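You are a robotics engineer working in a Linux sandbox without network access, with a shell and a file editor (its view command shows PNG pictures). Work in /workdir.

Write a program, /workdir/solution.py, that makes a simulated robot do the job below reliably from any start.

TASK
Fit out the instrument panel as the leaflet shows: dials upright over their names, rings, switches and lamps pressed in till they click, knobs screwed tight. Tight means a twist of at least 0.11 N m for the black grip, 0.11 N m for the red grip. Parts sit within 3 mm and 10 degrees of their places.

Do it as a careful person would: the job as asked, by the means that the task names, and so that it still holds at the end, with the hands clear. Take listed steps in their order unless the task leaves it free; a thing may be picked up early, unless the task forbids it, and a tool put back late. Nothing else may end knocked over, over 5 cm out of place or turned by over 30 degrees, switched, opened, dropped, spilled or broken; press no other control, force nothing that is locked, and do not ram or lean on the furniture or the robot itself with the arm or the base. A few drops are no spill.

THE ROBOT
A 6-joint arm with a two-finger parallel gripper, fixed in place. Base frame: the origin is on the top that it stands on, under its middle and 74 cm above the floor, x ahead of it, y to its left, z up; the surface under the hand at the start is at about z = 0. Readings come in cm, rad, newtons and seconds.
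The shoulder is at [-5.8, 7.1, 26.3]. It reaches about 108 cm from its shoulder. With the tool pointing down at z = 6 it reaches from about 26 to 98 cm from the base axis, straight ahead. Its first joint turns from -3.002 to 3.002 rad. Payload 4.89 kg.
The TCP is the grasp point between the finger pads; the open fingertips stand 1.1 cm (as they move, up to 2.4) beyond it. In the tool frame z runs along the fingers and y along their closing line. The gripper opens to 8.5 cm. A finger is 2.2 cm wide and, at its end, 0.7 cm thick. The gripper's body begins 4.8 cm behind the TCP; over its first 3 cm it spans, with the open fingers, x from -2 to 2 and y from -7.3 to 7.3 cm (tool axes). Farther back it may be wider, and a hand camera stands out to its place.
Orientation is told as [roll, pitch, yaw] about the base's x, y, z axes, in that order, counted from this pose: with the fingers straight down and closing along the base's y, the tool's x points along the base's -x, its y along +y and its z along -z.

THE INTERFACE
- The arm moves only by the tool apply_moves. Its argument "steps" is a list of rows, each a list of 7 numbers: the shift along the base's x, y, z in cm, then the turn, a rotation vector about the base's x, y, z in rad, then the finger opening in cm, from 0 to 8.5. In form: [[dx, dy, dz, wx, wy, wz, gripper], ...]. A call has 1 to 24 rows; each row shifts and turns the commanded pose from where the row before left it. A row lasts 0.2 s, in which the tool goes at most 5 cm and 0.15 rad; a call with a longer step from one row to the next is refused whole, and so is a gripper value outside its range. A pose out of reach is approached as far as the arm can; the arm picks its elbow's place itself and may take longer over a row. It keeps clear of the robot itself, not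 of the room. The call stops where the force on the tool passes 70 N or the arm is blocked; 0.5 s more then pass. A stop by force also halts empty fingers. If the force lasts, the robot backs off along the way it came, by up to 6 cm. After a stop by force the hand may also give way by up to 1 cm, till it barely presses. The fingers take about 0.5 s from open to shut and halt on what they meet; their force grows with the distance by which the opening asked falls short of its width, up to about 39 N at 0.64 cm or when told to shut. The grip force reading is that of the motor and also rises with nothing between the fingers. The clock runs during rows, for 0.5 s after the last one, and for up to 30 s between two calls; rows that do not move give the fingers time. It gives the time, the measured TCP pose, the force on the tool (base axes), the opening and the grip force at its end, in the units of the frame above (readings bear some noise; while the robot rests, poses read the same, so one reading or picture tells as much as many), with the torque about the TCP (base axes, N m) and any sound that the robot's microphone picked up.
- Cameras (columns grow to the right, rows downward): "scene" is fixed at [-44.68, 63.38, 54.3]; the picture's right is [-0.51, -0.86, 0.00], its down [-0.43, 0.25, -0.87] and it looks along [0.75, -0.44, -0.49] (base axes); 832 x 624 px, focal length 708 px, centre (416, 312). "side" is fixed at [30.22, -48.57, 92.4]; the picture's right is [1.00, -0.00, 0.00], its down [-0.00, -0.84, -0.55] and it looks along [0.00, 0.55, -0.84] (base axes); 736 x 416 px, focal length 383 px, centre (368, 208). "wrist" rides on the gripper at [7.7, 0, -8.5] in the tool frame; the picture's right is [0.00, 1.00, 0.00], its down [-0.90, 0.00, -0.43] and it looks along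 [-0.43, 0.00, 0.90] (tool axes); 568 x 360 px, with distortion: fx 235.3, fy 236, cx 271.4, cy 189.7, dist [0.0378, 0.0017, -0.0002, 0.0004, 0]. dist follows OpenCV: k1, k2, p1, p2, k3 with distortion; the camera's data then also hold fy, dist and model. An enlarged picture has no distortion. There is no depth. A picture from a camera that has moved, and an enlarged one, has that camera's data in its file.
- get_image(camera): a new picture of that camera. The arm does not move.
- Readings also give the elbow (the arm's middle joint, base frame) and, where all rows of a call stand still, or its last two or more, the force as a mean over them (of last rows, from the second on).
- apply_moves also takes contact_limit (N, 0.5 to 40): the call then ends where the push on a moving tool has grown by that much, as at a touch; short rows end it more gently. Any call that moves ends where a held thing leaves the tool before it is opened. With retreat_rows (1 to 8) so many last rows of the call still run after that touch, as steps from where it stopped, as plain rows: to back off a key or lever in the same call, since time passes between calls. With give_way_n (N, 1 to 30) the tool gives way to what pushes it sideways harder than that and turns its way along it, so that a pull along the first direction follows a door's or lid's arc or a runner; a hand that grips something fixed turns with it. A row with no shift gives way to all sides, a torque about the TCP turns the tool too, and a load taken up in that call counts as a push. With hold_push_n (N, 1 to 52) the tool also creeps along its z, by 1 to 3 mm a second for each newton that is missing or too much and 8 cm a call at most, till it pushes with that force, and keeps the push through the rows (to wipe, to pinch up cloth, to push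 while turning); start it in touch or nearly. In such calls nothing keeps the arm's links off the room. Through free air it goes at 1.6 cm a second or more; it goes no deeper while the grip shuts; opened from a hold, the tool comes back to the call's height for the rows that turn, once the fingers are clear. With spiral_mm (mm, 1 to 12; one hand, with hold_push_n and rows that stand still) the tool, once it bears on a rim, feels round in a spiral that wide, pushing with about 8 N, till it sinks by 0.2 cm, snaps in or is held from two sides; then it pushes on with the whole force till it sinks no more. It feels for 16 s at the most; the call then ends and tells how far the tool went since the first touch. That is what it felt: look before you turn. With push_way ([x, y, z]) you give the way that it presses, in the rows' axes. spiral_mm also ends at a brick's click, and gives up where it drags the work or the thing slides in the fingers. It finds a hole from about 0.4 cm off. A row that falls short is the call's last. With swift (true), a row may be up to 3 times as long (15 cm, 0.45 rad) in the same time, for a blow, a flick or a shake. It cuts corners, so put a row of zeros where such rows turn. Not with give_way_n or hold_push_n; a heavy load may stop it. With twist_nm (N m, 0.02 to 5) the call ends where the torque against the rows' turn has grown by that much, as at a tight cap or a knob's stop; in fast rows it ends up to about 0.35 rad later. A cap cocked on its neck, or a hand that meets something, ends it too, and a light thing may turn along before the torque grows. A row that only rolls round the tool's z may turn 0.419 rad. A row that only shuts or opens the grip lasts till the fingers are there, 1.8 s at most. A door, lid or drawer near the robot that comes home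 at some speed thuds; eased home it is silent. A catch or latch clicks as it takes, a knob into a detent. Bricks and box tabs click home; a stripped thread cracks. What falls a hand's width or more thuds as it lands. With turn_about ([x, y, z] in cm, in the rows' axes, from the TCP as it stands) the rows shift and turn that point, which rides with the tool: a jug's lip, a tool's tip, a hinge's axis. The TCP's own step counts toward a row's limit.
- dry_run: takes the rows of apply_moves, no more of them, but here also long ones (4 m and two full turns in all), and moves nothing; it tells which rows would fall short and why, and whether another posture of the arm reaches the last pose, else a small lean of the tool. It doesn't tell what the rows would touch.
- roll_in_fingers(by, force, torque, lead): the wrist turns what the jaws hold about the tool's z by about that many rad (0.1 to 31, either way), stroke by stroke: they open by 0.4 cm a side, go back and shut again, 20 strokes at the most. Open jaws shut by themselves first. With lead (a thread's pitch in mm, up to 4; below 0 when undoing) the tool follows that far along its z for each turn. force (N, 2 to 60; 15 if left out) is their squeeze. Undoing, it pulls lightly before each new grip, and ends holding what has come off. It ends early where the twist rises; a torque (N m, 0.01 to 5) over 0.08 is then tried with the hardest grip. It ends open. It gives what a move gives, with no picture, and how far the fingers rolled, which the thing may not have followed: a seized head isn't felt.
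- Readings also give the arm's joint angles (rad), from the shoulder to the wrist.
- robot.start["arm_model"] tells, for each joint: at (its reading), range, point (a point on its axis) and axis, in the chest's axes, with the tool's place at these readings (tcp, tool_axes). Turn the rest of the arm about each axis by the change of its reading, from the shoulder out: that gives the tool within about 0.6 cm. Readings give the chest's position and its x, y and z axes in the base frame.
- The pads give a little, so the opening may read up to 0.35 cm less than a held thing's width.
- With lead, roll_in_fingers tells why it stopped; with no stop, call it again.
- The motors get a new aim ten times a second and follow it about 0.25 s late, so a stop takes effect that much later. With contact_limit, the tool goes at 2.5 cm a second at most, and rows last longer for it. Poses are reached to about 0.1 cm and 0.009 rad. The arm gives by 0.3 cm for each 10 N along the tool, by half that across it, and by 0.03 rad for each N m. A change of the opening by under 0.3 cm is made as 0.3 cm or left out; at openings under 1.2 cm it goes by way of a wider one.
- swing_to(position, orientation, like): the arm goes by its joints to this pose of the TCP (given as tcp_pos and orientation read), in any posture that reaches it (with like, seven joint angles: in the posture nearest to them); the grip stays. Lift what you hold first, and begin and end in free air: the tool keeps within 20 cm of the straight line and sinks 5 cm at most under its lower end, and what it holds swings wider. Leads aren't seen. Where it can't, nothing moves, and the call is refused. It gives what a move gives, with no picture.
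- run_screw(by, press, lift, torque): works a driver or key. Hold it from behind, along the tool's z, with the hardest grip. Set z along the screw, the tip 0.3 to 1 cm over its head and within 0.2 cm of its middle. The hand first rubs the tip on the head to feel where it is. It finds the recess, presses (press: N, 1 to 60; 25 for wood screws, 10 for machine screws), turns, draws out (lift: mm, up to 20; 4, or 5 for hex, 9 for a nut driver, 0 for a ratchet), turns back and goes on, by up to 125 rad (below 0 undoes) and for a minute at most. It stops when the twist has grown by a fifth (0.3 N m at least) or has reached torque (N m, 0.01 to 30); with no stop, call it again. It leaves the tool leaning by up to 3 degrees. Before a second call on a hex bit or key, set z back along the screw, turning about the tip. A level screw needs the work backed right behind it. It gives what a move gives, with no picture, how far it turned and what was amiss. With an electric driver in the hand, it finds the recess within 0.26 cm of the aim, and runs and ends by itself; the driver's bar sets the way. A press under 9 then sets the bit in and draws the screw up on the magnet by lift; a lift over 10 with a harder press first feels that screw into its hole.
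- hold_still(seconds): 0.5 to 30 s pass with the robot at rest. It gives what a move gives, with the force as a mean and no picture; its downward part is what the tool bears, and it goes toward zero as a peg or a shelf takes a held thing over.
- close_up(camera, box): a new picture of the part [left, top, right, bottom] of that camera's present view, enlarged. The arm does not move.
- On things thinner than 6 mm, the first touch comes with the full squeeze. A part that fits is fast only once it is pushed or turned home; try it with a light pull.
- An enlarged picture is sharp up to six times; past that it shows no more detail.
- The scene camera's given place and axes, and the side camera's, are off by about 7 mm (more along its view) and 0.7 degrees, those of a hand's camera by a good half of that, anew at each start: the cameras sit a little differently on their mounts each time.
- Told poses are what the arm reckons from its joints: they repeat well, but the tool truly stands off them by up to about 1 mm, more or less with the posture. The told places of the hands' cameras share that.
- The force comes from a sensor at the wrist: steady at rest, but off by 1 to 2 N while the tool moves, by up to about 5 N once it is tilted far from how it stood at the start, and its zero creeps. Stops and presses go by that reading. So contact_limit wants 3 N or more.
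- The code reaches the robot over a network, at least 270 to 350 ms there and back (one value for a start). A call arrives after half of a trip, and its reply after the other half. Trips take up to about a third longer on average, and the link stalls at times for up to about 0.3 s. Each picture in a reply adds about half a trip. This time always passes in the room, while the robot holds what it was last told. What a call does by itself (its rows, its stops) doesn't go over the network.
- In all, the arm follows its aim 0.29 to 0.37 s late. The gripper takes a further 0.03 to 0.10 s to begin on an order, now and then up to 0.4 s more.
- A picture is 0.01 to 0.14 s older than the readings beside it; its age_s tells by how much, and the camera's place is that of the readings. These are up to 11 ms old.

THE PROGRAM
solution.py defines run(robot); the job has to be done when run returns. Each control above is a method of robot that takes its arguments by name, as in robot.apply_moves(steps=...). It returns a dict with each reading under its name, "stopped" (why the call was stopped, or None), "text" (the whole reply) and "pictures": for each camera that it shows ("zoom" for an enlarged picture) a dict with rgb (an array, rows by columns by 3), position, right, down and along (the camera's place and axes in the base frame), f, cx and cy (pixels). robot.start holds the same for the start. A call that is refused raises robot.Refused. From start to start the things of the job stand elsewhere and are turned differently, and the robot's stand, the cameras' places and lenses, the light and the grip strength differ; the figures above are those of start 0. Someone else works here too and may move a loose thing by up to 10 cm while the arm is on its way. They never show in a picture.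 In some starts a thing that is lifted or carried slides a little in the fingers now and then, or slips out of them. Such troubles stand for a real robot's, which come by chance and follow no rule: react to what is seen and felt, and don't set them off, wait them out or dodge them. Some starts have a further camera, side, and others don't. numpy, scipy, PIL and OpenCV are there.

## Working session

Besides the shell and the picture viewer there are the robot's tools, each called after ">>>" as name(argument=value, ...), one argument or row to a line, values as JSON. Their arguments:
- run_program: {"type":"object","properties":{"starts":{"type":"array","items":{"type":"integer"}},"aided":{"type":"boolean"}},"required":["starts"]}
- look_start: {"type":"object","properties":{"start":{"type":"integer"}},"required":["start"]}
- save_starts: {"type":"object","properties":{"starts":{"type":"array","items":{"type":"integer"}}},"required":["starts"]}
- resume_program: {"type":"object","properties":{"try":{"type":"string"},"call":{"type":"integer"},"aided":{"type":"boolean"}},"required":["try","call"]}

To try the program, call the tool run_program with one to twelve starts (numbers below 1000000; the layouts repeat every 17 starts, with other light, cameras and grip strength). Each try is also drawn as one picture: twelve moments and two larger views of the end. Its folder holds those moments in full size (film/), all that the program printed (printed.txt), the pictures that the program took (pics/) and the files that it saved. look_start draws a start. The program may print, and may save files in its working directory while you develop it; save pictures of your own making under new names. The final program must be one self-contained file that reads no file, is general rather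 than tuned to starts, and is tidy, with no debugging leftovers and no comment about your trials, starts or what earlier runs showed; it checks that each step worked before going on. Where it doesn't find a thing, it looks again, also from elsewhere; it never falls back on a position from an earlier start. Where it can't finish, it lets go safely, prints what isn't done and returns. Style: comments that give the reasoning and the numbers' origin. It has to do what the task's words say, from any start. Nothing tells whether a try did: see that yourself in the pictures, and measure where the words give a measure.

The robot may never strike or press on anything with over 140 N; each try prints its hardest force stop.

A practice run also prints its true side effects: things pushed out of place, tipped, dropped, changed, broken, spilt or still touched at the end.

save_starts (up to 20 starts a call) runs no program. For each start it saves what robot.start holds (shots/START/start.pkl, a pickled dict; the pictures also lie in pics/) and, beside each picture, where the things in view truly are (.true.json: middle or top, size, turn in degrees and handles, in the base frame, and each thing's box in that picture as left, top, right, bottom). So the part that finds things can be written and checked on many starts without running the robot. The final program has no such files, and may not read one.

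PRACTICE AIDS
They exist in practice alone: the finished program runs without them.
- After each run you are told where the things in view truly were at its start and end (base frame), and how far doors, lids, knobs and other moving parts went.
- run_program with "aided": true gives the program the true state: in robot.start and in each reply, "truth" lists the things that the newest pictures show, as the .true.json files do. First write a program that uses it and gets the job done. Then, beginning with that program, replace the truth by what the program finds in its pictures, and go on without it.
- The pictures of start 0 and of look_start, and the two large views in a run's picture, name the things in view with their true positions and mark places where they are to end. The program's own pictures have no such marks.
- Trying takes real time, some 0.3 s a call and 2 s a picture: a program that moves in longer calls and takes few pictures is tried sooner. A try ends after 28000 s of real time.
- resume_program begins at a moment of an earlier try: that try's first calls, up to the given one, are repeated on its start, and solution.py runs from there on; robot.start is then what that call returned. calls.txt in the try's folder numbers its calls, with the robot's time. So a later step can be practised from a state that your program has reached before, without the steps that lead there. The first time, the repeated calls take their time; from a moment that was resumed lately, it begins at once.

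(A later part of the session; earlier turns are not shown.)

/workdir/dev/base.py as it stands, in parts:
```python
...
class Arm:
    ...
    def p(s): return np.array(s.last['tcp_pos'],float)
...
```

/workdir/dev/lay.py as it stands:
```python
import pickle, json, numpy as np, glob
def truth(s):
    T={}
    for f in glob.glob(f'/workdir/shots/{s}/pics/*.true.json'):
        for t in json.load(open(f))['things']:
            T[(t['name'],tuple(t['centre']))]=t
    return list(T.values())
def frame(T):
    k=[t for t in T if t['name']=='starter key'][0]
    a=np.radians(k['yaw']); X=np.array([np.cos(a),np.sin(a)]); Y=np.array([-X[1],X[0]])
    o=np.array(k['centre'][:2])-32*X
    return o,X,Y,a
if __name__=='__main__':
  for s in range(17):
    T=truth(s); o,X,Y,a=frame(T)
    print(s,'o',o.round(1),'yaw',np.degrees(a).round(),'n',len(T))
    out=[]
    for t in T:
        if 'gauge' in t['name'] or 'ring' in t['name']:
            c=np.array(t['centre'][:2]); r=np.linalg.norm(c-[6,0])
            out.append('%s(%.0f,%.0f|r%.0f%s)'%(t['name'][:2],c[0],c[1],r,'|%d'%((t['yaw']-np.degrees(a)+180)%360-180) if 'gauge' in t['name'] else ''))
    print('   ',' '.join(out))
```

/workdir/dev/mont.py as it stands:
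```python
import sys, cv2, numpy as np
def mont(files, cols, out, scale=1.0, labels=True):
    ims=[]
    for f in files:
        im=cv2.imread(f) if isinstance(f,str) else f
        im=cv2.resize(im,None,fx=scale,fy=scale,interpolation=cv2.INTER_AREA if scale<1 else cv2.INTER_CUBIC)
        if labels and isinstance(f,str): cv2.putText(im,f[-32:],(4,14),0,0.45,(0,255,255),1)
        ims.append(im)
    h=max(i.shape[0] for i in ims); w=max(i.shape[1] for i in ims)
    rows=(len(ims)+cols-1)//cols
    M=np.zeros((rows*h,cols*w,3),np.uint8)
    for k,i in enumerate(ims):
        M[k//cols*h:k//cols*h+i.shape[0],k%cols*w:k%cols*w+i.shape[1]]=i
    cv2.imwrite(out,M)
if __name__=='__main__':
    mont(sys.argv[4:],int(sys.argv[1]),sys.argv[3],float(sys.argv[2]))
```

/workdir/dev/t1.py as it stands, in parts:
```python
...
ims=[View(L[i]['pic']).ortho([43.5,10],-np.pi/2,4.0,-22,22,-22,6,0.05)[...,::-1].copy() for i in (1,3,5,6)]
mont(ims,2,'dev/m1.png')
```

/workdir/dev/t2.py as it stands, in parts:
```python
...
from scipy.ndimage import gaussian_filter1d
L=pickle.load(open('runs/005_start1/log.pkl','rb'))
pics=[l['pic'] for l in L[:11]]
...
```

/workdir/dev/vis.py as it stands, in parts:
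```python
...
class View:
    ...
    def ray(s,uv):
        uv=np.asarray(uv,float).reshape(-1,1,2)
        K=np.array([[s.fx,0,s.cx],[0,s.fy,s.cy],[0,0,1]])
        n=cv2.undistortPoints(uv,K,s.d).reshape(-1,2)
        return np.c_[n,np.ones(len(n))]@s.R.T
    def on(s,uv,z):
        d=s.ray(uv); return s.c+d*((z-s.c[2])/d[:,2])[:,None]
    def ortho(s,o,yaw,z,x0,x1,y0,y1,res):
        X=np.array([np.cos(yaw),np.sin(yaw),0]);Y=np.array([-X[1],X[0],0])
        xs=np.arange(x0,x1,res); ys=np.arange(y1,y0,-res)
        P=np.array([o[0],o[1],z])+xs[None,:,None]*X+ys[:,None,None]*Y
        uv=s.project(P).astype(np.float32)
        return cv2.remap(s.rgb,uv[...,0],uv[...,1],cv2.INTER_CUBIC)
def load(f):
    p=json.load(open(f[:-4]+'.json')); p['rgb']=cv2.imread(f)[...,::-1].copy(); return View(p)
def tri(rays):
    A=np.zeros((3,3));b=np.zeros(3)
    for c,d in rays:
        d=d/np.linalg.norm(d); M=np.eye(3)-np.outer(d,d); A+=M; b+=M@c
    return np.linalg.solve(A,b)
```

```bash
cd /workdir; cat > dev/t3.py <<'E'
import sys; sys.path.insert(0,'dev')
from vis import *
from mont import mont
from lay import *
ims=[]
for s,c in ((1,'scene'),(1,'side'),(0,'scene'),(0,'side')):
    v=load(f'shots/{s}/pics/000_{c}.png')
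    im=v.ortho([0,0],0,10.0,-30,30,-35,20,0.12)[...,::-1].copy()
    for x in range(-30,31,10):
        cv2.line(im,(int((x+30)/.12),0),(int((x+30)/.12),999),(0,255,255),1); cv2.putText(im,str(x),(int((x+30)/.12),12),0,.4,(0,0,255))
    for y in range(-30,21,10):
        cv2.line(im,(0,int((20-y)/.12)),(999,int((20-y)/.12)),(0,255,255),1); cv2.putText(im,str(y),(2,int((20-y)/.12)),0,.4,(0,0,255))
    ims.append(im)
mont(ims,4,'dev/m1.png')
# leaflet corners from start 2 (zoom) and start 0
v=load('runs/003_start2/pics/001_zoom.png'); o,X,Y,a=frame(truth(2))
def W(p): return np.round([(p[:2]-o)@X,(p[:2]-o)@Y+10,p[2]],1)
for uv in ((394,597),(677,366),(95,556)): print('foot',W(v.on([uv],0)[0]))
v0=load('shots/0/pics/000_scene.png'); vs=load('shots/0/pics/000_side.png')
for a_,b_ in (((112,189),(394,42)),((286,103),(510,118))):
    print('top',W(tri([(v0.c,v0.ray([a_])[0]),(vs.c,vs.ray([b_])[0])])))
v=load('shots/1/pics/000_scene.png')
for uv in ((440,397),(441,430),(171,414),(172,447)): print(uv,[v.on([uv],z)[0].round(1) for z in (10,7,6.5)])
E
python3 dev/t3.py
```

```text
foot [-21.8  18.    0. ]
foot [20.9 15.8  0. ]
foot [-21.4  37.6   0. ]
top [-20.6  31.4  26.1]
top [21.1 28.1 26.5]
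(440, 397) [array([ 16.3, -19.5,  10. ]), array([ 16.8, -15.3,   7. ]), array([ 16.8, -14.5,   6.5])]
(441, 430) [array([ 15.8, -25.1,  10. ]), array([ 16.2, -21.2,   7. ]), array([ 16.3, -20.5,   6.5])]
(171, 414) [array([-10.9, -20.5,  10. ]), array([-12.3, -16.3,   7. ]), array([-12.5, -15.6,   6.5])]
(172, 447) [array([ -9.7, -25.8,  10. ]), array([-11., -22.,   7.]), array([-11.2, -21.3,   6.5])]
```

View /workdir/dev/m1.png

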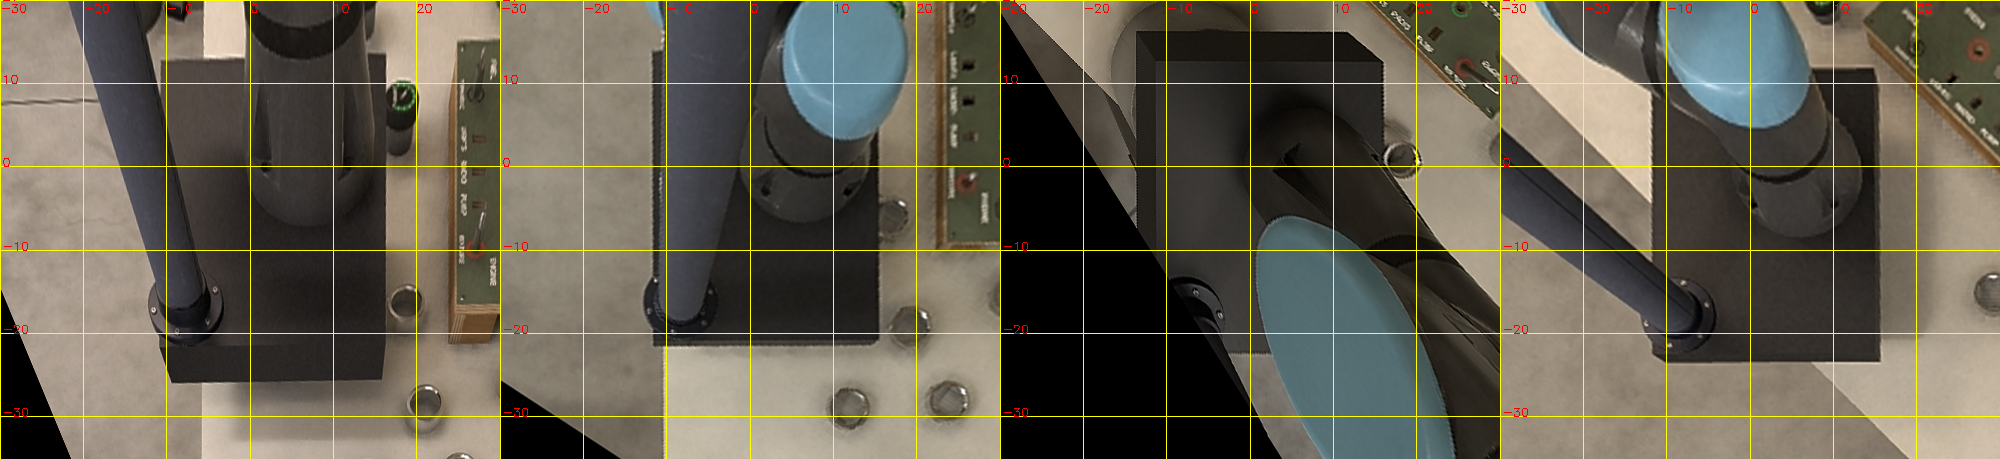

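```bash
mkdir -p /workdir/src; cd /workdir; cat > src/10_geom.py <<'E'
import re

import cv2
import numpy as np
from scipy.ndimage import gaussian_filter1d
from scipy.optimize import least_squares, minimize
from scipy.spatial.transform import Rotation

# Lengths are in cm, angles in rad and forces in N throughout.


class Trouble(Exception):
    """A step did not work as it should."""


def wrap(angle):
    return (angle + np.pi) % (2 * np.pi) - np.pi


def unit(angle):
    """Level unit vector(s) in the plane."""
    return np.stack([np.cos(angle), np.sin(angle)], -1)


def turn2(angle):
    c, s = np.cos(angle), np.sin(angle)
    return np.array([[c, -s], [s, c]])


def turn3(angle):
    return Rotation.from_rotvec([0, 0, angle]).as_matrix()


def at_height(xy, z):
    xy = np.asarray(xy, float)[..., :2]
    return np.concatenate([xy, np.broadcast_to(z, xy.shape[:-1])[..., None]], -1)


FINGERS_DOWN = np.diag([-1.0, 1.0, -1.0])


def tool_axes(orientation):
    return Rotation.from_euler("xyz", orientation).as_matrix() @ FINGERS_DOWN


class Pose:
    """A tool pose.  The hand camera looks along `heading`, the jaws close across it, and
    `lean` swings the fingers about their closing line towards the camera's side."""

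    def __init__(self, position, heading, lean=0.0):
        self.p, self.heading, self.lean = np.array(position, float), float(heading), float(lean)
        self.R = tool_axes([0.0, self.lean, self.heading])

    def shifted(self, shift):
        return Pose(self.p + shift, self.heading, self.lean)

    def at(self, z):
        return Pose(at_height(self.p, z), self.heading, self.lean)


class View:
    """One picture with its camera.  `error` is the mounting error in the camera's own axes:
    three shifts, then a rotation vector."""

    def __init__(self, picture, error=None):
        self.picture = picture
        self.rgb = picture["rgb"]
        u, _, vt = np.linalg.svd(np.array([picture["right"], picture["down"], picture["along"]], float).T)
        self.told_c, self.told_R = np.array(picture["position"], float), u @ vt
        self.c, self.R = self.told_c, self.told_R
        if error is not None:
            self.c = self.c + self.R @ error[:3]
            self.R = self.R @ Rotation.from_rotvec(error[3:]).as_matrix()
        self.f = np.array([picture["f"], picture.get("fy", picture["f"])])
        # The told centre counts from the picture's corner, arrays from the first pixel's middle.
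        self.centre = np.array([picture["cx"], picture["cy"]]) - 0.5
        self.dist = np.array(picture.get("dist", np.zeros(5)), float)
        self.size = np.array(self.rgb.shape[1::-1])
        self._smooth = None

    @property
    def smooth(self):
        if self._smooth is None:
            self._smooth = cv2.GaussianBlur(self.rgb.astype(np.float32), (0, 0), 0.7)
        return self._smooth

    def project(self, points):
        q = (np.asarray(points, float) - self.c) @ self.R
        depth = np.maximum(q[..., 2], 1e-3)
        x, y = np.clip(q[..., 0] / depth, -9, 9), np.clip(q[..., 1] / depth, -9, 9)
        k1, k2, p1, p2, k3 = self.dist
        r2 = x * x + y * y
        k = 1 + r2 * (k1 + r2 * (k2 + r2 * k3))
        bent = np.stack([x * k + 2 * p1 * x * y + p2 * (r2 + 2 * x * x),
                         y * k + 2 * p2 * x * y + p1 * (r2 + 2 * y * y)], -1)
        return bent * self.f + self.centre

    def inside(self, uv, margin=2):
        return ((uv >= margin) & (uv <= self.size - 1 - margin)).all(-1)

    def rays(self, uv):
        flat = ((np.asarray(uv, float) - self.centre) / self.f).reshape(-1, 1, 2)
        if self.dist.any():
            flat = cv2.undistortPoints(flat, np.eye(3), self.dist)
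        return at_height(flat.reshape(-1, 2), 1.0) @ self.R.T

    def on_level(self, uv, z):
        """Where the pixels' rays meet the level plane at height z."""
        rays = self.rays(uv)
        return (self.c + rays * ((z - self.c[2]) / rays[:, 2])[:, None])[:, :2]

    def sample(self, uv, image=None):
        """Values of the smoothed picture (or of `image`) at pixel places of any shape."""
        image = self.smooth if image is None else image
        flat = np.asarray(uv, np.float32).reshape(-1, 2)
        count, width = len(flat), 1024   # remap takes no side longer than 32767
        grid = np.zeros((-(-max(count, 1) // width) * width, 2), np.float32)
        grid[:count] = flat
        values = cv2.remap(image, grid.reshape(-1, width, 2), None, cv2.INTER_LINEAR)
        return values.reshape((-1,) + image.shape[2:])[:count].reshape(uv.shape[:-1] + image.shape[2:])
E
cat > src/20_arm.py <<'E'


# ---------------------------------------------------------------------------------------------
# The arm
# ---------------------------------------------------------------------------------------------

OPEN = 8.5
ROW_SHIFT, ROW_TURN, ROWS = 4.6, 0.14, 24   # a little under the interface's limits for a row
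USUAL, FLIPPED = 1, -1                      # the wrist's two postures: the sign of its middle joint


def tip_reach(gap):
    """How far the fingertips stand beyond the TCP, as felt by touching the bench."""
    return float(np.interp(gap, [0, 1.8, 3.0, 5.0, 6.5, 8.5], [2.35, 2.35, 2.28, 2.0, 1.7, 1.08]))


class Kinematics:
    """Closed-form joint angles, with the lengths taken from the robot's own arm model."""

    def __init__(self, start):
        model = start["arm_model"]
        chest = np.array(start["chest position"])
        point, axis = np.array(model["point"]) + chest, np.array(model["axis"])
        side = axis[1]

        def length(a, b):
            d = point[b] - point[a]
            return np.linalg.norm(d - side * (d @ side))

        self.shoulder = point[0]
        self.upper, self.fore, self.wrist = length(1, 3), length(3, 4), length(4, 6)
        self.offset = (point[5] - point[0]) @ side
        self.hand = np.linalg.norm(np.array(model["tcp"]) + chest - point[5] + axis[5] * self.wrist)
        self.wrist = abs((np.array(model["tcp"]) + chest - point[5]) @ axis[5])
        self.hand = abs((np.array(model["tcp"]) + chest - point[5]) @ axis[6])
        self.low, self.high = np.array(model["range"]).T

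    def radius(self, p):
        return float(np.linalg.norm(p[:2] - self.shoulder[:2]))

    def bearing(self, p):
        return float(np.arctan2(p[1] - self.shoulder[1], p[0] - self.shoulder[0]))

    def joints(self, pose, posture):
        """The seven joint readings for a pose, or None if the links cannot span it."""
        along = pose.R[:, 2]
        centre = pose.p - self.hand * along
        if self.radius(centre) <= self.offset:
            return None
        q1 = self.bearing(centre) - np.arcsin(self.offset / self.radius(centre))
        out, side = at_height(unit(q1), 0.0), at_height(unit(q1 + np.pi / 2), 0.0)
        link = posture * np.cross(along, side)
        link /= np.linalg.norm(link) + 1e-9
        end = centre - self.wrist * link - self.shoulder
        x, z = end @ out, end[2]
        cos3 = (x * x + z * z - self.upper ** 2 - self.fore ** 2) / (2 * self.upper * self.fore)
        if abs(cos3) > 1:
            return None
        q3 = np.arccos(cos3)
        q2 = np.arctan2(x, z) - np.arctan2(self.fore * np.sin(q3), self.upper + self.fore * cos3)
        middle = (self.low[4] + self.high[4]) / 2
        q4 = middle + wrap(q2 + q3 - np.arctan2(-link[2], link @ out) - middle)
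        q5 = np.arctan2(along @ np.cross(side, link), along @ side)
        q6 = np.arctan2(-pose.R[:, 0] @ np.cross(along, link), -pose.R[:, 0] @ link)
        return np.array([q1, q2, 0.0, q3, q4, q5, q6])

    def place(self, q):
        """TCP and tool axes for joint readings."""
        out, side = at_height(unit(q[0]), 0.0), at_height(unit(q[0] + np.pi / 2), 0.0)
        up = np.array([0.0, 0.0, 1.0])
        pitch = q[1] + q[3] - q[4]
        link = out * np.cos(pitch) - up * np.sin(pitch)
        along = side * np.cos(q[5]) + np.cross(side, link) * np.sin(q[5])
        x = -link * np.cos(q[6]) - np.cross(along, link) * np.sin(q[6])
        p = (self.shoulder + self.upper * (out * np.sin(q[1]) + up * np.cos(q[1]))
             + self.fore * (out * np.sin(q[1] + q[3]) + up * np.cos(q[1] + q[3]))
             + self.offset * side + self.wrist * link + self.hand * along)
        return p, np.stack([x, np.cross(along, x), along], 1)

    def allows(self, pose, posture, spare=0.0):
        """Joint readings if the pose is within the joints' ranges and off the arm's own body.

        By dry runs, the forearm meets the shoulder once the elbow is bent beyond 2.79 rad, and
        the wrist does once its centre is within 19 to 20 cm of the first axis.  An elbow of at
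        least 0.25 rad leaves some stretch for small corrections."""
        q = self.joints(pose, posture)
        if q is None or not 0.25 + spare <= q[3] <= 2.77 - spare / 4:
            return None
        if self.radius(pose.p - self.hand * pose.R[:, 2]) < 20.0 + 4 * spare:
            return None
        margin = np.array([0.05, 0.05, 0.0, 0.0, 0.04, 0.05, 0.13]) + spare * np.array([1, 1, 0, 0, 0.3, 1, 1])
        return q if ((q >= self.low + margin) & (q <= self.high - margin)).all() else None


class Arm:
    """Moves the tool to absolute poses and keeps the latest readings."""

    def __init__(self, robot):
        self.robot, self.reading = robot, robot.start
        self.kin = Kinematics(robot.start)
        self.gap = min(OPEN, robot.start["finger_gap"])
        self.aim_p, self.aim_R = self.p, self.R
        self.heard = ""
        camera = View(robot.start["pictures"]["wrist"])
        self.camera_at = self.R.T @ (camera.c - self.p)
        self.camera_axes = self.R.T @ camera.R
        self.camera_error = np.zeros(6)

    @property
    def p(self):
        return np.array(self.reading["tcp_pos"], float)

    @property
    def R(self):
        return tool_axes(self.reading["orientation"])

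    @property
    def force(self):
        return np.array(self.reading.get("mean force", self.reading["contact_force"]), float)

    @property
    def width(self):
        return self.reading["finger_gap"]

    @property
    def posture(self):
        return USUAL if self.reading["joint angles"][5] > 0 else FLIPPED

    @property
    def pose(self):
        """The commanded pose."""
        heading = np.arctan2(-self.aim_R[0, 1], self.aim_R[1, 1])
        lean = np.arctan2(self.aim_R[2, 0], -self.aim_R[2, 2])
        return Pose(self.aim_p, heading, lean)

    def call(self, name, **arguments):
        reply = getattr(self.robot, name)(**arguments)
        self.reading = reply
        self.heard += reply["text"]
        return reply

    def resync(self):
        self.aim_p, self.aim_R = self.p, self.R

    def rows(self, rows, **options):
        """Runs rows of any number; True if they all ran as asked."""
        for first in range(0, len(rows), ROWS):
            part = np.array(rows[first:first + ROWS], float)
            reply = self.call("apply_moves", steps=part.tolist(), **options)
            self.gap = part[-1, 6]
            for row in part:
                self.aim_p = self.aim_p + row[:3]
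                self.aim_R = Rotation.from_rotvec(row[3:6]).as_matrix() @ self.aim_R
            if reply["stopped"] or "out of reach" in reply["text"]:
                self.resync()
                return False
            if "hold_push_n" in options or "give_way_n" in options:
                self.resync()
        return True

    def rows_through(self, poses, gap=None, step=ROW_SHIFT):
        """Rows from the commanded pose through the given poses, each leg a straight line."""
        gap = self.gap if gap is None else gap
        rows, p, R = [], self.aim_p, self.aim_R
        for pose in poses:
            shift, turn = pose.p - p, Rotation.from_matrix(pose.R @ R.T).as_rotvec()
            count = int(max(1, np.ceil(np.linalg.norm(shift) / step), np.ceil(np.linalg.norm(turn) / ROW_TURN)))
            rows += [[*(shift / count), *(turn / count), gap]] * count
            p, R = pose.p, pose.R
        return rows

    def still(self, count=1, gap=None):
        return [[0, 0, 0, 0, 0, 0, self.gap if gap is None else gap]] * count

    def go(self, *poses, gap=None, step=ROW_SHIFT, rest=1, **options):
        return self.rows(self.rows_through(poses, gap, step) + self.still(rest, gap), **options)

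    def jaws(self, gap):
        self.rows(self.still(3, gap))

    def look(self, box=None):
        """A picture from the hand camera, enlarged if a box is given."""
        if box is None:
            picture = self.robot.get_image(camera="wrist")["pictures"]["wrist"]
        else:
            picture = self.robot.close_up(camera="wrist", box=[int(round(v)) for v in box])["pictures"]["zoom"]
        view = View(picture, self.camera_error)
        view.tool_R = view.told_R @ self.camera_axes.T
        view.tool_p = view.told_c - view.tool_R @ self.camera_at
        view.gap = self.width
        return view
E
cat > src/30_panel.py <<'E'


# ---------------------------------------------------------------------------------------------
# The panel
# ---------------------------------------------------------------------------------------------

# The panel's drawing, measured from pictures: x to the reader's right, y up, from the keyhole.
PANEL_TOP = 4.0
DIAL_SEATS = {"fuel": (-13.7, 0.2), "speed": (-7.8, 6.0), "horizon": (0.0, 7.2),
              "altitude": (7.8, 6.0), "engine": (13.7, 0.2)}
DIAL_HOLE = 2.11
LAMP_SEATS = {"red": (-4.5, 0.0), "green": (4.5, 0.0)}
STUDS = {"black": (-10.5, -5.5), "red": (10.5, -5.5)}
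SLOTS = [(-4.5, -5.02), (0.0, -5.02), (4.5, -5.02)]
SLOT_HALF = (0.61, 0.91)


def panel_edges(holes=tuple(DIAL_SEATS), slots=tuple(SLOTS), lamps=True, studs=True):
    """Points on the panel's sharp edges with their normals, in the panel's frame."""
    circles = [(DIAL_SEATS[name], DIAL_HOLE) for name in holes]
    if lamps:
        circles += [(seat, r) for seat in LAMP_SEATS.values() for r in (1.36, 1.04)]
    if studs:
        circles += [(seat, 1.21) for seat in STUDS.values()]
    around = unit(np.arange(32) * np.pi / 16)
    points = [np.array(centre) + r * around for centre, r in circles]
    normals = [around] * len(circles)
    for centre in slots:
        for normal in unit(np.arange(4) * np.pi / 2):
            along = np.linspace(-0.7, 0.7, 5)[:, None] * [-normal[1], normal[0]]
            points.append(centre + (normal + along) * SLOT_HALF)
            normals.append(np.tile(normal, (5, 1)))
    return np.concatenate(points), np.concatenate(normals)


def strongest_edges(view, points, normals, reach):
    """The pixel of the strongest colour change within `reach` along each 3D normal."""
    steps = np.linspace(-reach, reach, 41)
    uv = view.project(points[:, None] + steps[:, None] * normals[:, None])
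    change = np.linalg.norm(gaussian_filter1d(view.sample(uv), 1.5, axis=1, order=1, mode="nearest"), axis=2)
    peak = change.argmax(1)
    good = view.inside(uv).all(1) & (peak > 2) & (peak < 38) & (change.max(1) > 0.8)
    row, peak = np.arange(len(peak)), np.clip(peak, 1, 39)
    before, top, after = change[row, peak - 1], change[row, peak], change[row, peak + 1]
    between = 0.5 * (before - after) / (before - 2 * top + after - 1e-9)
    return uv[row, peak] + between[:, None] * (uv[row, peak + 1] - uv[row, peak - 1]) / 2, good


class Panel:
    def __init__(self, origin, angle):
        self.origin, self.angle = np.array(origin, float), float(angle)

    def to_base(self, xy):
        return np.asarray(xy, float) @ turn2(self.angle).T + self.origin

    def from_base(self, xy):
        return (np.asarray(xy, float)[..., :2] - self.origin) @ turn2(self.angle)


def fit_panel(pictures, panel, error, edges, reaches, calibrate=False):
    """Fits the panel's pose, and if asked the camera's mounting error, to edges in pictures.
    Returns both, and the share of the edge points in view that lie within 0.6 mm."""
    points, normals = edges
    x = np.r_[panel.origin, panel.angle, error]
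    free = 9 if calibrate else 3
    # The priors are the stated sizes of the mounting error: 4 mm and 0.4 degrees.
    prior = 0.03 / np.array([0.4] * 3 + [0.007] * 3)

    def misses(y, found):
        y = np.r_[y, x[free:]]
        trial = Panel(y[:2], y[2])
        return np.concatenate([((trial.from_base(View(picture, y[3:]).on_level(uv, PANEL_TOP)) - points[good])
                                * normals[good]).sum(1) for picture, uv, good in found] + [y[3:free] * prior[:free - 3]])

    for reach in reaches:
        trial, found, in_view = Panel(x[:2], x[2]), [], 0
        for picture in pictures:
            view = View(picture, x[3:])
            placed = at_height(trial.to_base(points), PANEL_TOP)
            uv, good = strongest_edges(view, placed, at_height(normals @ turn2(x[2]).T, 0.0), reach)
            in_view += view.inside(view.project(placed), 8).sum()
            if good.any():
                found.append((picture, uv[good], good))
        if not found:
            return panel, error, 0.0
        x[:free] = least_squares(misses, x[:free], args=(found,), loss="cauchy", f_scale=reach / 4, x_scale="jac").x
    return Panel(x[:2], x[2]), x[3:], (abs(misses(x[:free], found)) < 0.06).sum() / max(in_view, 60)
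E
cat > dev/devlog.py <<'E'


import pickle
LOG=[]
_call=Arm.call
def call(self,name,**k):
    r=_call(self,name,**k)
    o={a:b for a,b in k.items() if a!='steps'}
    print(name[:5],'t',r['time_s'],'p',r['tcp_pos'],'o',r['orientation'],'F',r.get('mean force',r['contact_force']),'T',r['ft_torque'],'gap',r['finger_gap'],r['gripper_force'],o or '')
    std=('time_s','tcp_pos','orientation','contact_force','ft_torque','finger_gap','gripper_force','joint','elbow','chest','mean force')
    for l in r['text'].split('\n'):
        if not l.startswith(std): print('    >>',l.replace("; the commanded pose now lies on the row's line, as far along as the tool got",''))
    return r
Arm.call=call
_look=Arm.look
def look(self,box=None,tag=''):
    v=_look(self,box)
    LOG.append(dict(pic=v.picture,err=self.camera_error.copy(),tool_p=v.tool_p,tool_R=v.tool_R,gap=v.gap,truth=self.reading.get('truth'),tag=tag))
    print('   [pic %d %s]'%(len(LOG)-1,tag))
    return v
Arm.look=look
def save(): pickle.dump(LOG,open('log.pkl','wb'))
def scene_zoom(arm,P,half,tag='',cam='scene'):
    v=View(arm.robot.start['pictures'][cam]); uv=v.project(P); h=half*v.f[0]/np.linalg.norm(P-v.c)
    b=np.clip([uv[0]-h*1.33,uv[1]-h,uv[0]+h*1.33,uv[1]+h],0,[*v.size,*v.size])
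    try: r=arm.robot.close_up(camera=cam,box=[int(x) for x in b])
    except arm.robot.Refused as e: print('no zoom',e); return
    LOG.append(dict(pic=r['pictures']['zoom'],tag='scene '+tag,tool_p=arm.p,tool_R=arm.R,err=None,truth=r.get('truth')))
    print('   [pic %d scene %s]'%(len(LOG)-1,tag))
E
cat > dev/exp1.py <<'E'
def run(robot):
    try: body(robot)
    finally: save()
def body(robot):
    arm=Arm(robot); K=arm.kin
    print(K.upper,K.fore,K.wrist,K.offset,K.hand,K.joints(arm.pose,USUAL),arm.reading['joint angles'],K.place(np.array(arm.reading['joint angles']))[0],arm.p)
    T=robot.start['truth']; key=[t for t in T if t['name']=='starter key'][0]
    a=np.radians(key['yaw']); P=Panel(np.array(key['centre'][:2])-turn2(a)@[32,10],a); up=a+np.pi/2
    pics=[]
    for xy,z,h in (((0,2),18,0),((-7,0),15,1.57),((-7,0),15,0.7),((7,0),15,-0.7),((7,0),15,-1.57),((0,0),20,-2.4)):
        arm.go(Pose(at_height(P.to_base(xy),z),up+h),rest=2)
        if abs(h)!=0.7: pics.append(arm.look([100,0,460,228],'cal').picture)
    P,arm.camera_error,q=fit_panel(pics,P,np.zeros(6),panel_edges(),(0.6,0.4,0.25,0.15),True)
    print('panel',P.origin,P.angle,arm.camera_error,q)
    # hand shape
    v=View(robot.start['pictures']['scene']); look=np.arctan2(*(P.origin-v.c[:2])[::-1])
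    for h in (look,look+np.pi/2):
        arm.go(Pose(at_height(P.origin,16),h),rest=2); scene_zoom(arm,arm.p+[0,0,9],15,'hand')
    arm.go(Pose(at_height(P.origin,16),up))
    scene_zoom(arm,at_height(P.to_base(STUDS['black']),5),4,'stud'); scene_zoom(arm,at_height(P.origin,5),4,'boss')
    HB=[150,90,400,248]
    for name in ('fuel gauge','speed gauge','horizon gauge','altitude gauge','engine gauge'):
        t=[t for t in T if t['name']==name][0]; c=np.array(t['centre'][:2])
        arm.go(Pose(at_height(c+7.6*unit(up),11),up),rest=2); arm.look([220,30,330,124],name)
    for name,g,w,tip in (('horizon gauge',6.2,4.8,2.2),('bezel ring',7,5.5,0.4),('toggle',3.2,1.7,2.3),('green lens',3.2,1.9,2.3),('starter key',2.5,0.6,2.6)):
        t=max([t for t in T if t['name']==name],key=lambda t:t['centre'][0]); c=np.array(t['centre'][:2])
        h=up-np.pi/2*(name=='starter key')
        arm.go(arm.pose.at(14),Pose(at_height(c,14),h),gap=g)
        scene_zoom(arm,at_height(c,2),4,name)
        z=tip+tip_reach(w)
        arm.go(Pose(at_height(c,z),h),step=2); arm.jaws(0); arm.look(HB,'held '+name)
        arm.go(Pose(at_height(c,z+7),h),step=1); arm.look(HB,'lifted '+name)
        scene_zoom(arm,arm.p-[0,0,2.5],4,name)
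        arm.go(Pose(at_height(c,z+2.5),h)); arm.go(Pose(at_height(c,z),h),step=0.3,contact_limit=8); arm.jaws(g)
E
cat src/10_geom.py src/20_arm.py src/30_panel.py dev/devlog.py dev/exp1.py > solution.py
cat > dev/show.py <<'E'
import sys,pickle,cv2,glob,numpy as np
sys.path.insert(0,'/workdir/dev')
from mont import mont
def rundir(a): return sorted(glob.glob('/workdir/runs/*'))[-1] if a=='last' else glob.glob('/workdir/runs/%03d_*'%int(a))[0]
if __name__=='__main__':
    L=pickle.load(open(rundir(sys.argv[1])+'/log.pkl','rb')); cols=int(sys.argv[2]); W=int(sys.argv[3]); idx=[]
    for a in sys.argv[4:]:
        if a[0].isdigit():
            a=a.split('-'); idx+=list(range(int(a[0]),int(a[-1])+1))
        else: idx+=[i for i,l in enumerate(L) if a in l['tag']]
    ims=[]
    for i in idx:
        if i>=len(L): continue
        im=L[i]['pic']['rgb'][...,::-1]; s=min(W/im.shape[1],W*.7/im.shape[0]); im=cv2.resize(im,None,fx=s,fy=s,interpolation=cv2.INTER_AREA if s<1 else cv2.INTER_CUBIC)
        cv2.putText(im,'%d %s'%(i,L[i]['tag']),(4,14),0,0.5,(0,255,255),1); ims.append(im)
    mont(ims,cols,'/workdir/dev/m1.png')
E
```

```text
(no output)
```

>>> run_program(
  starts=[14],
  aided=true,
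)

```text
start 14: the program ran to its end; ended at 139 s after 82 calls; force stops 0; side effects: ip bezel3 is still touched; picture: runs/008_start14/film.png
truly, at the start (base frame, cm): fuel gauge middle [36.1, 49.9, 1.7], turned -67.0 degrees; speed gauge middle [14.2, 52.0, 1.7], turned -120.0 degrees; horizon gauge middle [22.2, 54.3, 1.7], turned -106.0 degrees; altitude gauge middle [35.5, 64.8, 1.7], turned -50.0 degrees; engine gauge middle [26.6, 63.5, 1.7], turned -123.0 degrees; starter key middle [43.5, -2.0, 2.6], turned -90.0 degrees; bezel ring middle [22.7, 8.0, 0.8], turned -71.0 degrees; bezel ring middle [17.4, -5.6, 0.8], turned -81.0 degrees; bezel ring middle [33.3, -18.1, 0.8], turned -91.0 degrees; bezel ring middle [36.7, 5.3, 0.8], turned -87.0 degrees; bezel ring middle [27.4, -5.0, 0.8], turned -81.0 degrees; toggle middle [43.5, 66.5, 2.6], turned -90.0 degrees; toggle middle [43.5, 62.0, 2.6], turned -90.0 degrees; toggle middle [43.5, 57.5, 2.6], turned -90.0 degrees; red lens middle [43.5, -6.5, 2.4], turned -90.0 degrees; green lens middle [43.5, 2.5, 2.4], turned -90.0 degrees
truly, at the end (base frame, cm): fuel gauge middle [36.1, 49.9, 1.7], turned -67.0 degrees; speed gauge middle [14.2, 52.0, 1.7], turned -120.0 degrees; horizon gauge middle [22.2, 54.2, 1.7], turned -106.0 degrees; altitude gauge middle [35.5, 64.8, 1.7], turned -50.0 degrees; engine gauge middle [26.6, 63.5, 1.7], turned -123.0 degrees; starter key middle [43.6, -2.1, 2.6], turned -90.0 degrees; bezel ring middle [22.7, 8.0, 0.8], turned -71.0 degrees; bezel ring middle [17.4, -5.6, 0.8], turned -81.0 degrees; bezel ring middle [33.3, -18.1, 0.8], turned -91.0 degrees; bezel ring middle [43.6, -2.0, 3.2], turned -177.0 degrees; bezel ring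 middle [27.4, -5.0, 0.8], turned -81.0 degrees; toggle middle [43.5, 66.5, 2.6], turned -90.0 degrees; toggle middle [43.5, 62.0, 2.6], turned -90.0 degrees; toggle middle [43.5, 57.5, 2.6], turned -90.0 degrees; red lens middle [43.5, -6.5, 2.4], turned -90.0 degrees; green lens middle [43.5, 2.5, 2.4], turned -90.0 degrees
 [43.48, 66.42, 11.71] o [0.0, -0.002, 0.0] F [-0.3, 0.2, -0.3] T [-0.03, -0.03, -0.01] gap 5.54 39.2 
   [pic 23 lifted toggle]
   [pic 24 scene toggle]
apply t 97.2 p [43.48, 66.44, 7.18] o [0.0, -0.002, 0.0] F [-0.2, 0.0, 0.2] T [0.0, -0.04, 0.03] gap 5.54 38.5 
apply t 100.2 p [43.49, 66.44, 4.64] o [0.0, -0.002, 0.0] F [0.5, 0.0, 0.8] T [0.02, 0.07, 0.01] gap 5.54 39.5 {'contact_limit': 8}
apply t 101.8 p [43.49, 66.44, 4.65] o [0.0, -0.002, 0.0] F [0.57, -0.11, 0.59] T [0.04, 0.12, 0.01] gap 5.54 38.2 
apply t 106.5 p [43.45, 2.46, 14.06] o [0.0, -0.002, 0.0] F [0.7, 1.1, 0.4] T [-0.16, 0.11, 0.0] gap 5.54 38.3 
   [pic 25 scene green lens]
apply t 109.3 p [43.59, 2.91, 5.46] o [-0.016, -0.005, -0.002] F [1.8, 20.0, 21.4] T [-0.63, 0.1, 0.04] gap 5.54 38.4 
apply t 110.9 p [43.59, 2.92, 5.45] o [-0.016, -0.005, 0.0] F [0.37, 20.5, 24.57] T [-0.63, 0.25, -0.1] gap 5.54 39.1 
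   [pic 26 held green lens]
apply t 114.1 p [43.48, 2.43, 11.69] o [0.0, -0.002, 0.0] F [0.2, 0.1, -0.3] T [0.0, 0.03, 0.0] gap 5.54 38.7 
   [pic 27 lifted green lens]
   [pic 28 scene green lens]
apply t 116.5 p [43.5, 2.47, 7.18] o [0.0, -0.002, 0.0] F [0.6, 0.0, -0.1] T [0.01, 0.09, 0.0] gap 5.54 39.1 
apply t 118.8 p [43.55, 2.45, 6.01] o [-0.002, -0.002, 0.0] F [1.6, 1.4, 1.1] T [-0.13, 0.17, -0.01] gap 5.54 38.7 {'contact_limit': 8}
    >> stopped in row 7: the force on the tool changed by as much as was asked
apply t 120.4 p [43.54, 2.44, 6.01] o [-0.002, -0.002, 0.0] F [0.04, 0.34, 1.37] T [-0.19, 0.09, -0.02] gap 5.54 38.8 
apply t 124.4 p [43.53, -2.01, 13.95] o [0.003, 0.003, -1.571] F [0.3, 0.6, 0.3] T [-0.08, 0.05, 0.01] gap 5.54 39.2 
   [pic 29 scene starter key]
apply t 127.2 p [43.54, -1.97, 4.96] o [0.003, 0.003, -1.569] F [0.3, 0.4, 0.9] T [-0.05, 0.05, 0.01] gap 5.54 38.9 
apply t 128.8 p [43.54, -1.97, 4.96] o [0.003, 0.003, -1.569] F [0.0, 0.54, 0.7] T [-0.07, -0.02, 0.03] gap 5.54 38.9 
   [pic 30 held starter key]
apply t 132.1 p [43.5, -2.0, 11.97] o [0.003, 0.003, -1.569] F [0.7, -0.9, 0.1] T [0.13, 0.09, 0.01] gap 5.54 38.5 
   [pic 31 lifted starter key]
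   [pic 32 scene starter key]
apply t 134.6 p [43.52, -1.94, 7.47] o [0.003, 0.003, -1.569] F [0.4, 0.0, 0.0] T [0.0, 0.04, 0.02] gap 5.54 39.1 
apply t 137.6 p [43.56, -1.98, 4.92] o [0.003, 0.003, -1.569] F [-0.4, 0.0, 0.5] T [0.01, -0.05, 0.02] gap 5.54 38.4 {'contact_limit': 8}
apply t 139.2 p [43.55, -1.98, 4.92] o [0.003, 0.003, -1.569] F [-0.36, 0.08, 0.59] T [-0.03, -0.04, 0.01] gap 5.54 38.6
```

```bash
cd /workdir; D=$(ls -d runs/* | tail -1); echo $D; grep -v "^apply" $D/printed.txt | cut -c1-250 | tr '\n' ' '; grep -B1 "held" $D/printed.txt | cut -c1-200; python3 dev/show.py last 4 480 scene
```

```text
runs/008_start14
42.499098418529655 39.19774854257633 9.997872 13.396999999999998 24.198120000000003 [0.61122608 0.12423088 0.         1.62205259 1.74628346 1.57079633  0.60922608] [0.611, 0.124, 0.0, 1.621, 1.745, 1.571, 0.611] [42.44148781 41.87716332 37.47075692] [42.43 41.89 37.42]    [pic 0 cal]    [pic 1 cal]    [pic 2 cal]    [pic 3 cal] panel [33.48061845 30.05244888] -1.5708607736069067 [ 0.16822437 -0.08303116 -0.2536405  -0.00718065  0.0010665   0.0026315 ] 0.9036519036519036    [pic 4 scene hand]    [pic 5 scene hand]    [pic 6 scene stud]    [pic 7 scene boss]    [pic 8 fuel gauge]    [pic 9 speed gauge]    [pic 10 horizon gauge]    [pic 11 altitude gauge]    [pic 12 engine gauge]    [pic 13 scene horizon gauge]    [pic 14 held horizon gauge]    [pic 15 lifted horizon gauge]    [pic 16 scene horizon gauge]    [pic 17 scene bezel ring]    [pic 18 held bezel ring]    [pic 19 lifted bezel ring]    [pic 20 scene bezel ring]    [pic 21 scene toggle]    [pic 22 held toggle]    [pic 23 lifted toggle]    [pic 24 scene toggle]    [pic 25 scene green lens]    [pic 26 held green lens]    [pic 27 lifted green lens]    [pic 28 scene green lens]     >> stopped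 in row 7: the force on the tool changed by as much as was asked    [pic 29 scene starter key]    [pic 30 held starter key]    [pic 31 lifted starter key]    [pic 32 scene starter key] apply t 52.1 p [22.09, 54.22, 4.31] o [0.0, -0.002, 0.0] F [0.16, 0.18, 2.79] T [-0.04, 0.09, 0.02] gap 4.8 38.1 
   [pic 14 held horizon gauge]
--
apply t 71.5 p [36.6, 5.22, 2.36] o [0.0, -0.002, 0.0] F [0.8, -0.35, 0.83] T [0.02, 0.17, 0.02] gap 5.54 38.6 
   [pic 18 held bezel ring]
--
apply t 91.4 p [43.51, 66.47, 4.67] o [0.0, -0.002, 0.0] F [0.59, 0.24, 1.03] T [-0.03, 0.1, 0.01] gap 5.54 38.8 
   [pic 22 held toggle]
--
apply t 110.9 p [43.59, 2.92, 5.45] o [-0.016, -0.005, 0.0] F [0.37, 20.5, 24.57] T [-0.63, 0.25, -0.1] gap 5.54 39.1 
   [pic 26 held green lens]
--
apply t 128.8 p [43.54, -1.97, 4.96] o [0.003, 0.003, -1.569] F [0.0, 0.54, 0.7] T [-0.07, -0.02, 0.03] gap 5.54 38.9 
   [pic 30 held starter key]
```

View /workdir/dev/m1.png

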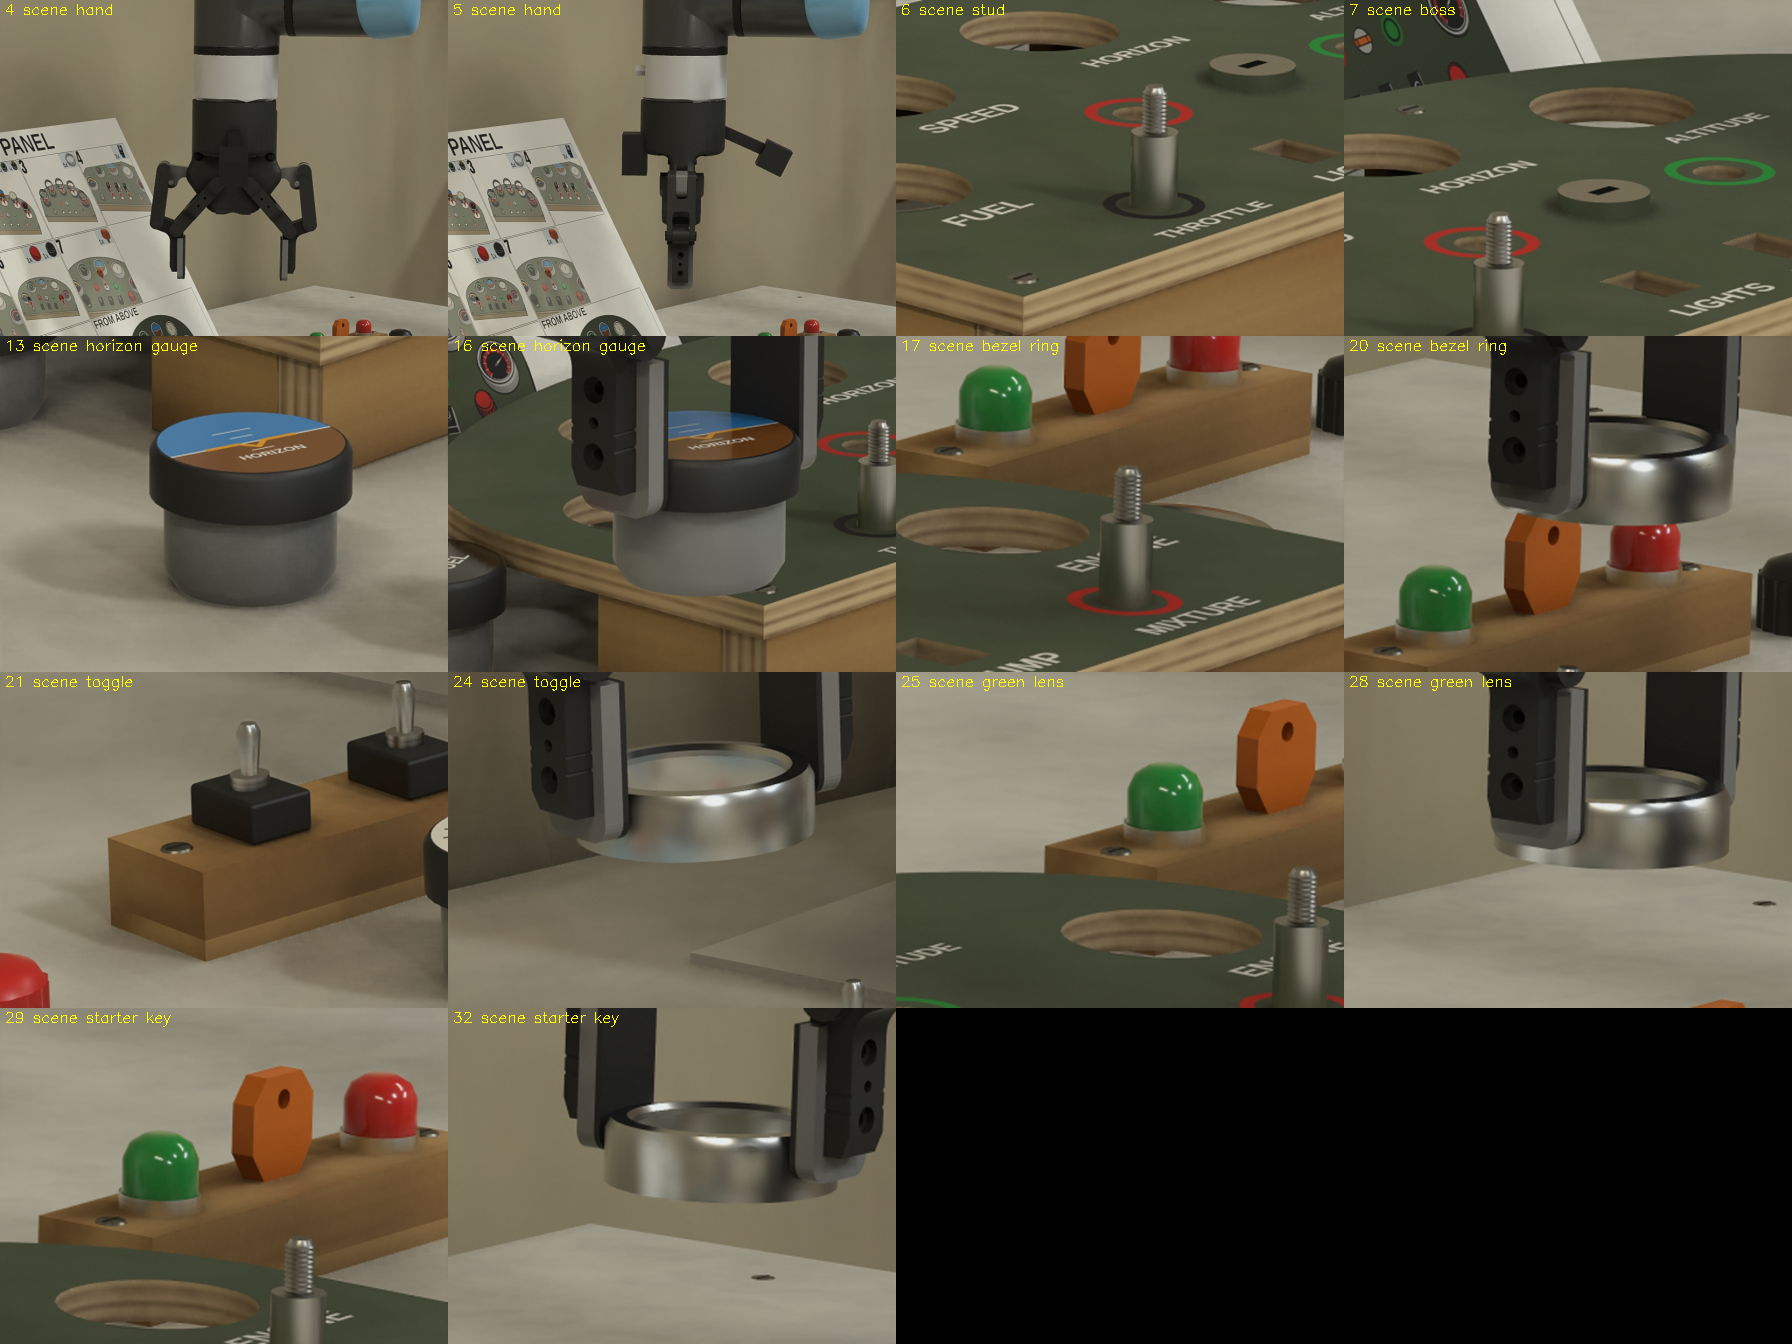

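```bash
cd /workdir; cat > dev/prod.py <<'E'
import sys,glob,pickle
sys.path.insert(0,'/workdir/dev')
for _f in sorted(glob.glob('/workdir/src/*.py')): exec(compile(open(_f).read(),_f,'exec'))
from mont import mont
from show import rundir
def log(n): return pickle.load(open(rundir(str(n))+'/log.pkl','rb'))
def lview(l,err='own'):
    v=View(l['pic'],l['err'] if isinstance(err,str) else err); v.tool_p=l.get('tool_p'); v.tool_R=l.get('tool_R'); v.gap=l.get('gap'); return v
def dortho(v,c,ang,z,hw,hh,res):
    xs=np.arange(-hw,hw+1e-6,res); ys=np.arange(hh,-hh-1e-6,-res)
    P=np.stack(np.meshgrid(xs,ys),-1)@turn2(ang).T+np.asarray(c)[:2]
    return np.clip(v.sample(v.project(at_height(P,z)),v.rgb),0,255).astype(np.uint8)[...,::-1].copy()
E
cat > dev/t4.py <<'E'
from prod import *
L=log(8); ims=[]
for i in range(8,13):
    t=[t for t in L[i]['truth'] if t['name']==L[i]['tag']]
    t=t[0] if t else [t for t in L[0]['truth'] if t['name']==L[i]['tag']][0]
    ims.append(dortho(lview(L[i]),t['centre'],np.radians(t['yaw']),3.4,3,3,0.016))
for i in (14,15,18,19): ims.append(cv2.resize(L[i]['pic']['rgb'][...,::-1],None,fx=.66,fy=.66,interpolation=cv2.INTER_AREA))
mont(ims,5,'dev/m1.png')
# side measurements: back-project on vertical plane facing the camera
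def side(l,P,hw,z0,z1,res=0.02):
    v=View(l['pic']); d=np.array(P[:2])-v.c[:2]; d/=np.linalg.norm(d); e=np.array([d[1],-d[0],0])
    xs=np.arange(-hw,hw,res); zs=np.arange(z1,z0,-res)
    Q=at_height(P,0.)+xs[None,:,None]*e+zs[:,None,None]*np.array([0,0,1])
    im=v.sample(v.project(Q),v.rgb)[...,::-1].copy()
    st=1 if hw<8 else 2
    for z in range(int(np.ceil(z0)),int(z1)+1,st):
        y=int((z1-z)/res); im[y:y+1,::4]=(0,255,255); cv2.putText(im,str(z),(2,y),0,.4,(0,255,255))
    for x in range(-int(hw),int(hw)+1,st):
        u=int((x+hw)/res); im[::4,u:u+1]=(0,255,255)
    return im
if __name__=='__main__':
  ims=[side(L[4],L[4]['tool_p'],12,13,33,0.04),side(L[5],L[5]['tool_p'],12,13,33,0.04),side(L[6],[27.98,40.55,0],3,3,9,0.012),side(L[13],[22.2,54.3,0],3.5,-1.5,5,0.013),side(L[21],[43.5,66.5,0],3,0,6,0.012),side(L[25],[43.5,2.5,0],3,0,6,0.012)]
  mont(ims,3,'dev/m2.png')
E
python3 dev/t4.py
```

```text
(no output)
```

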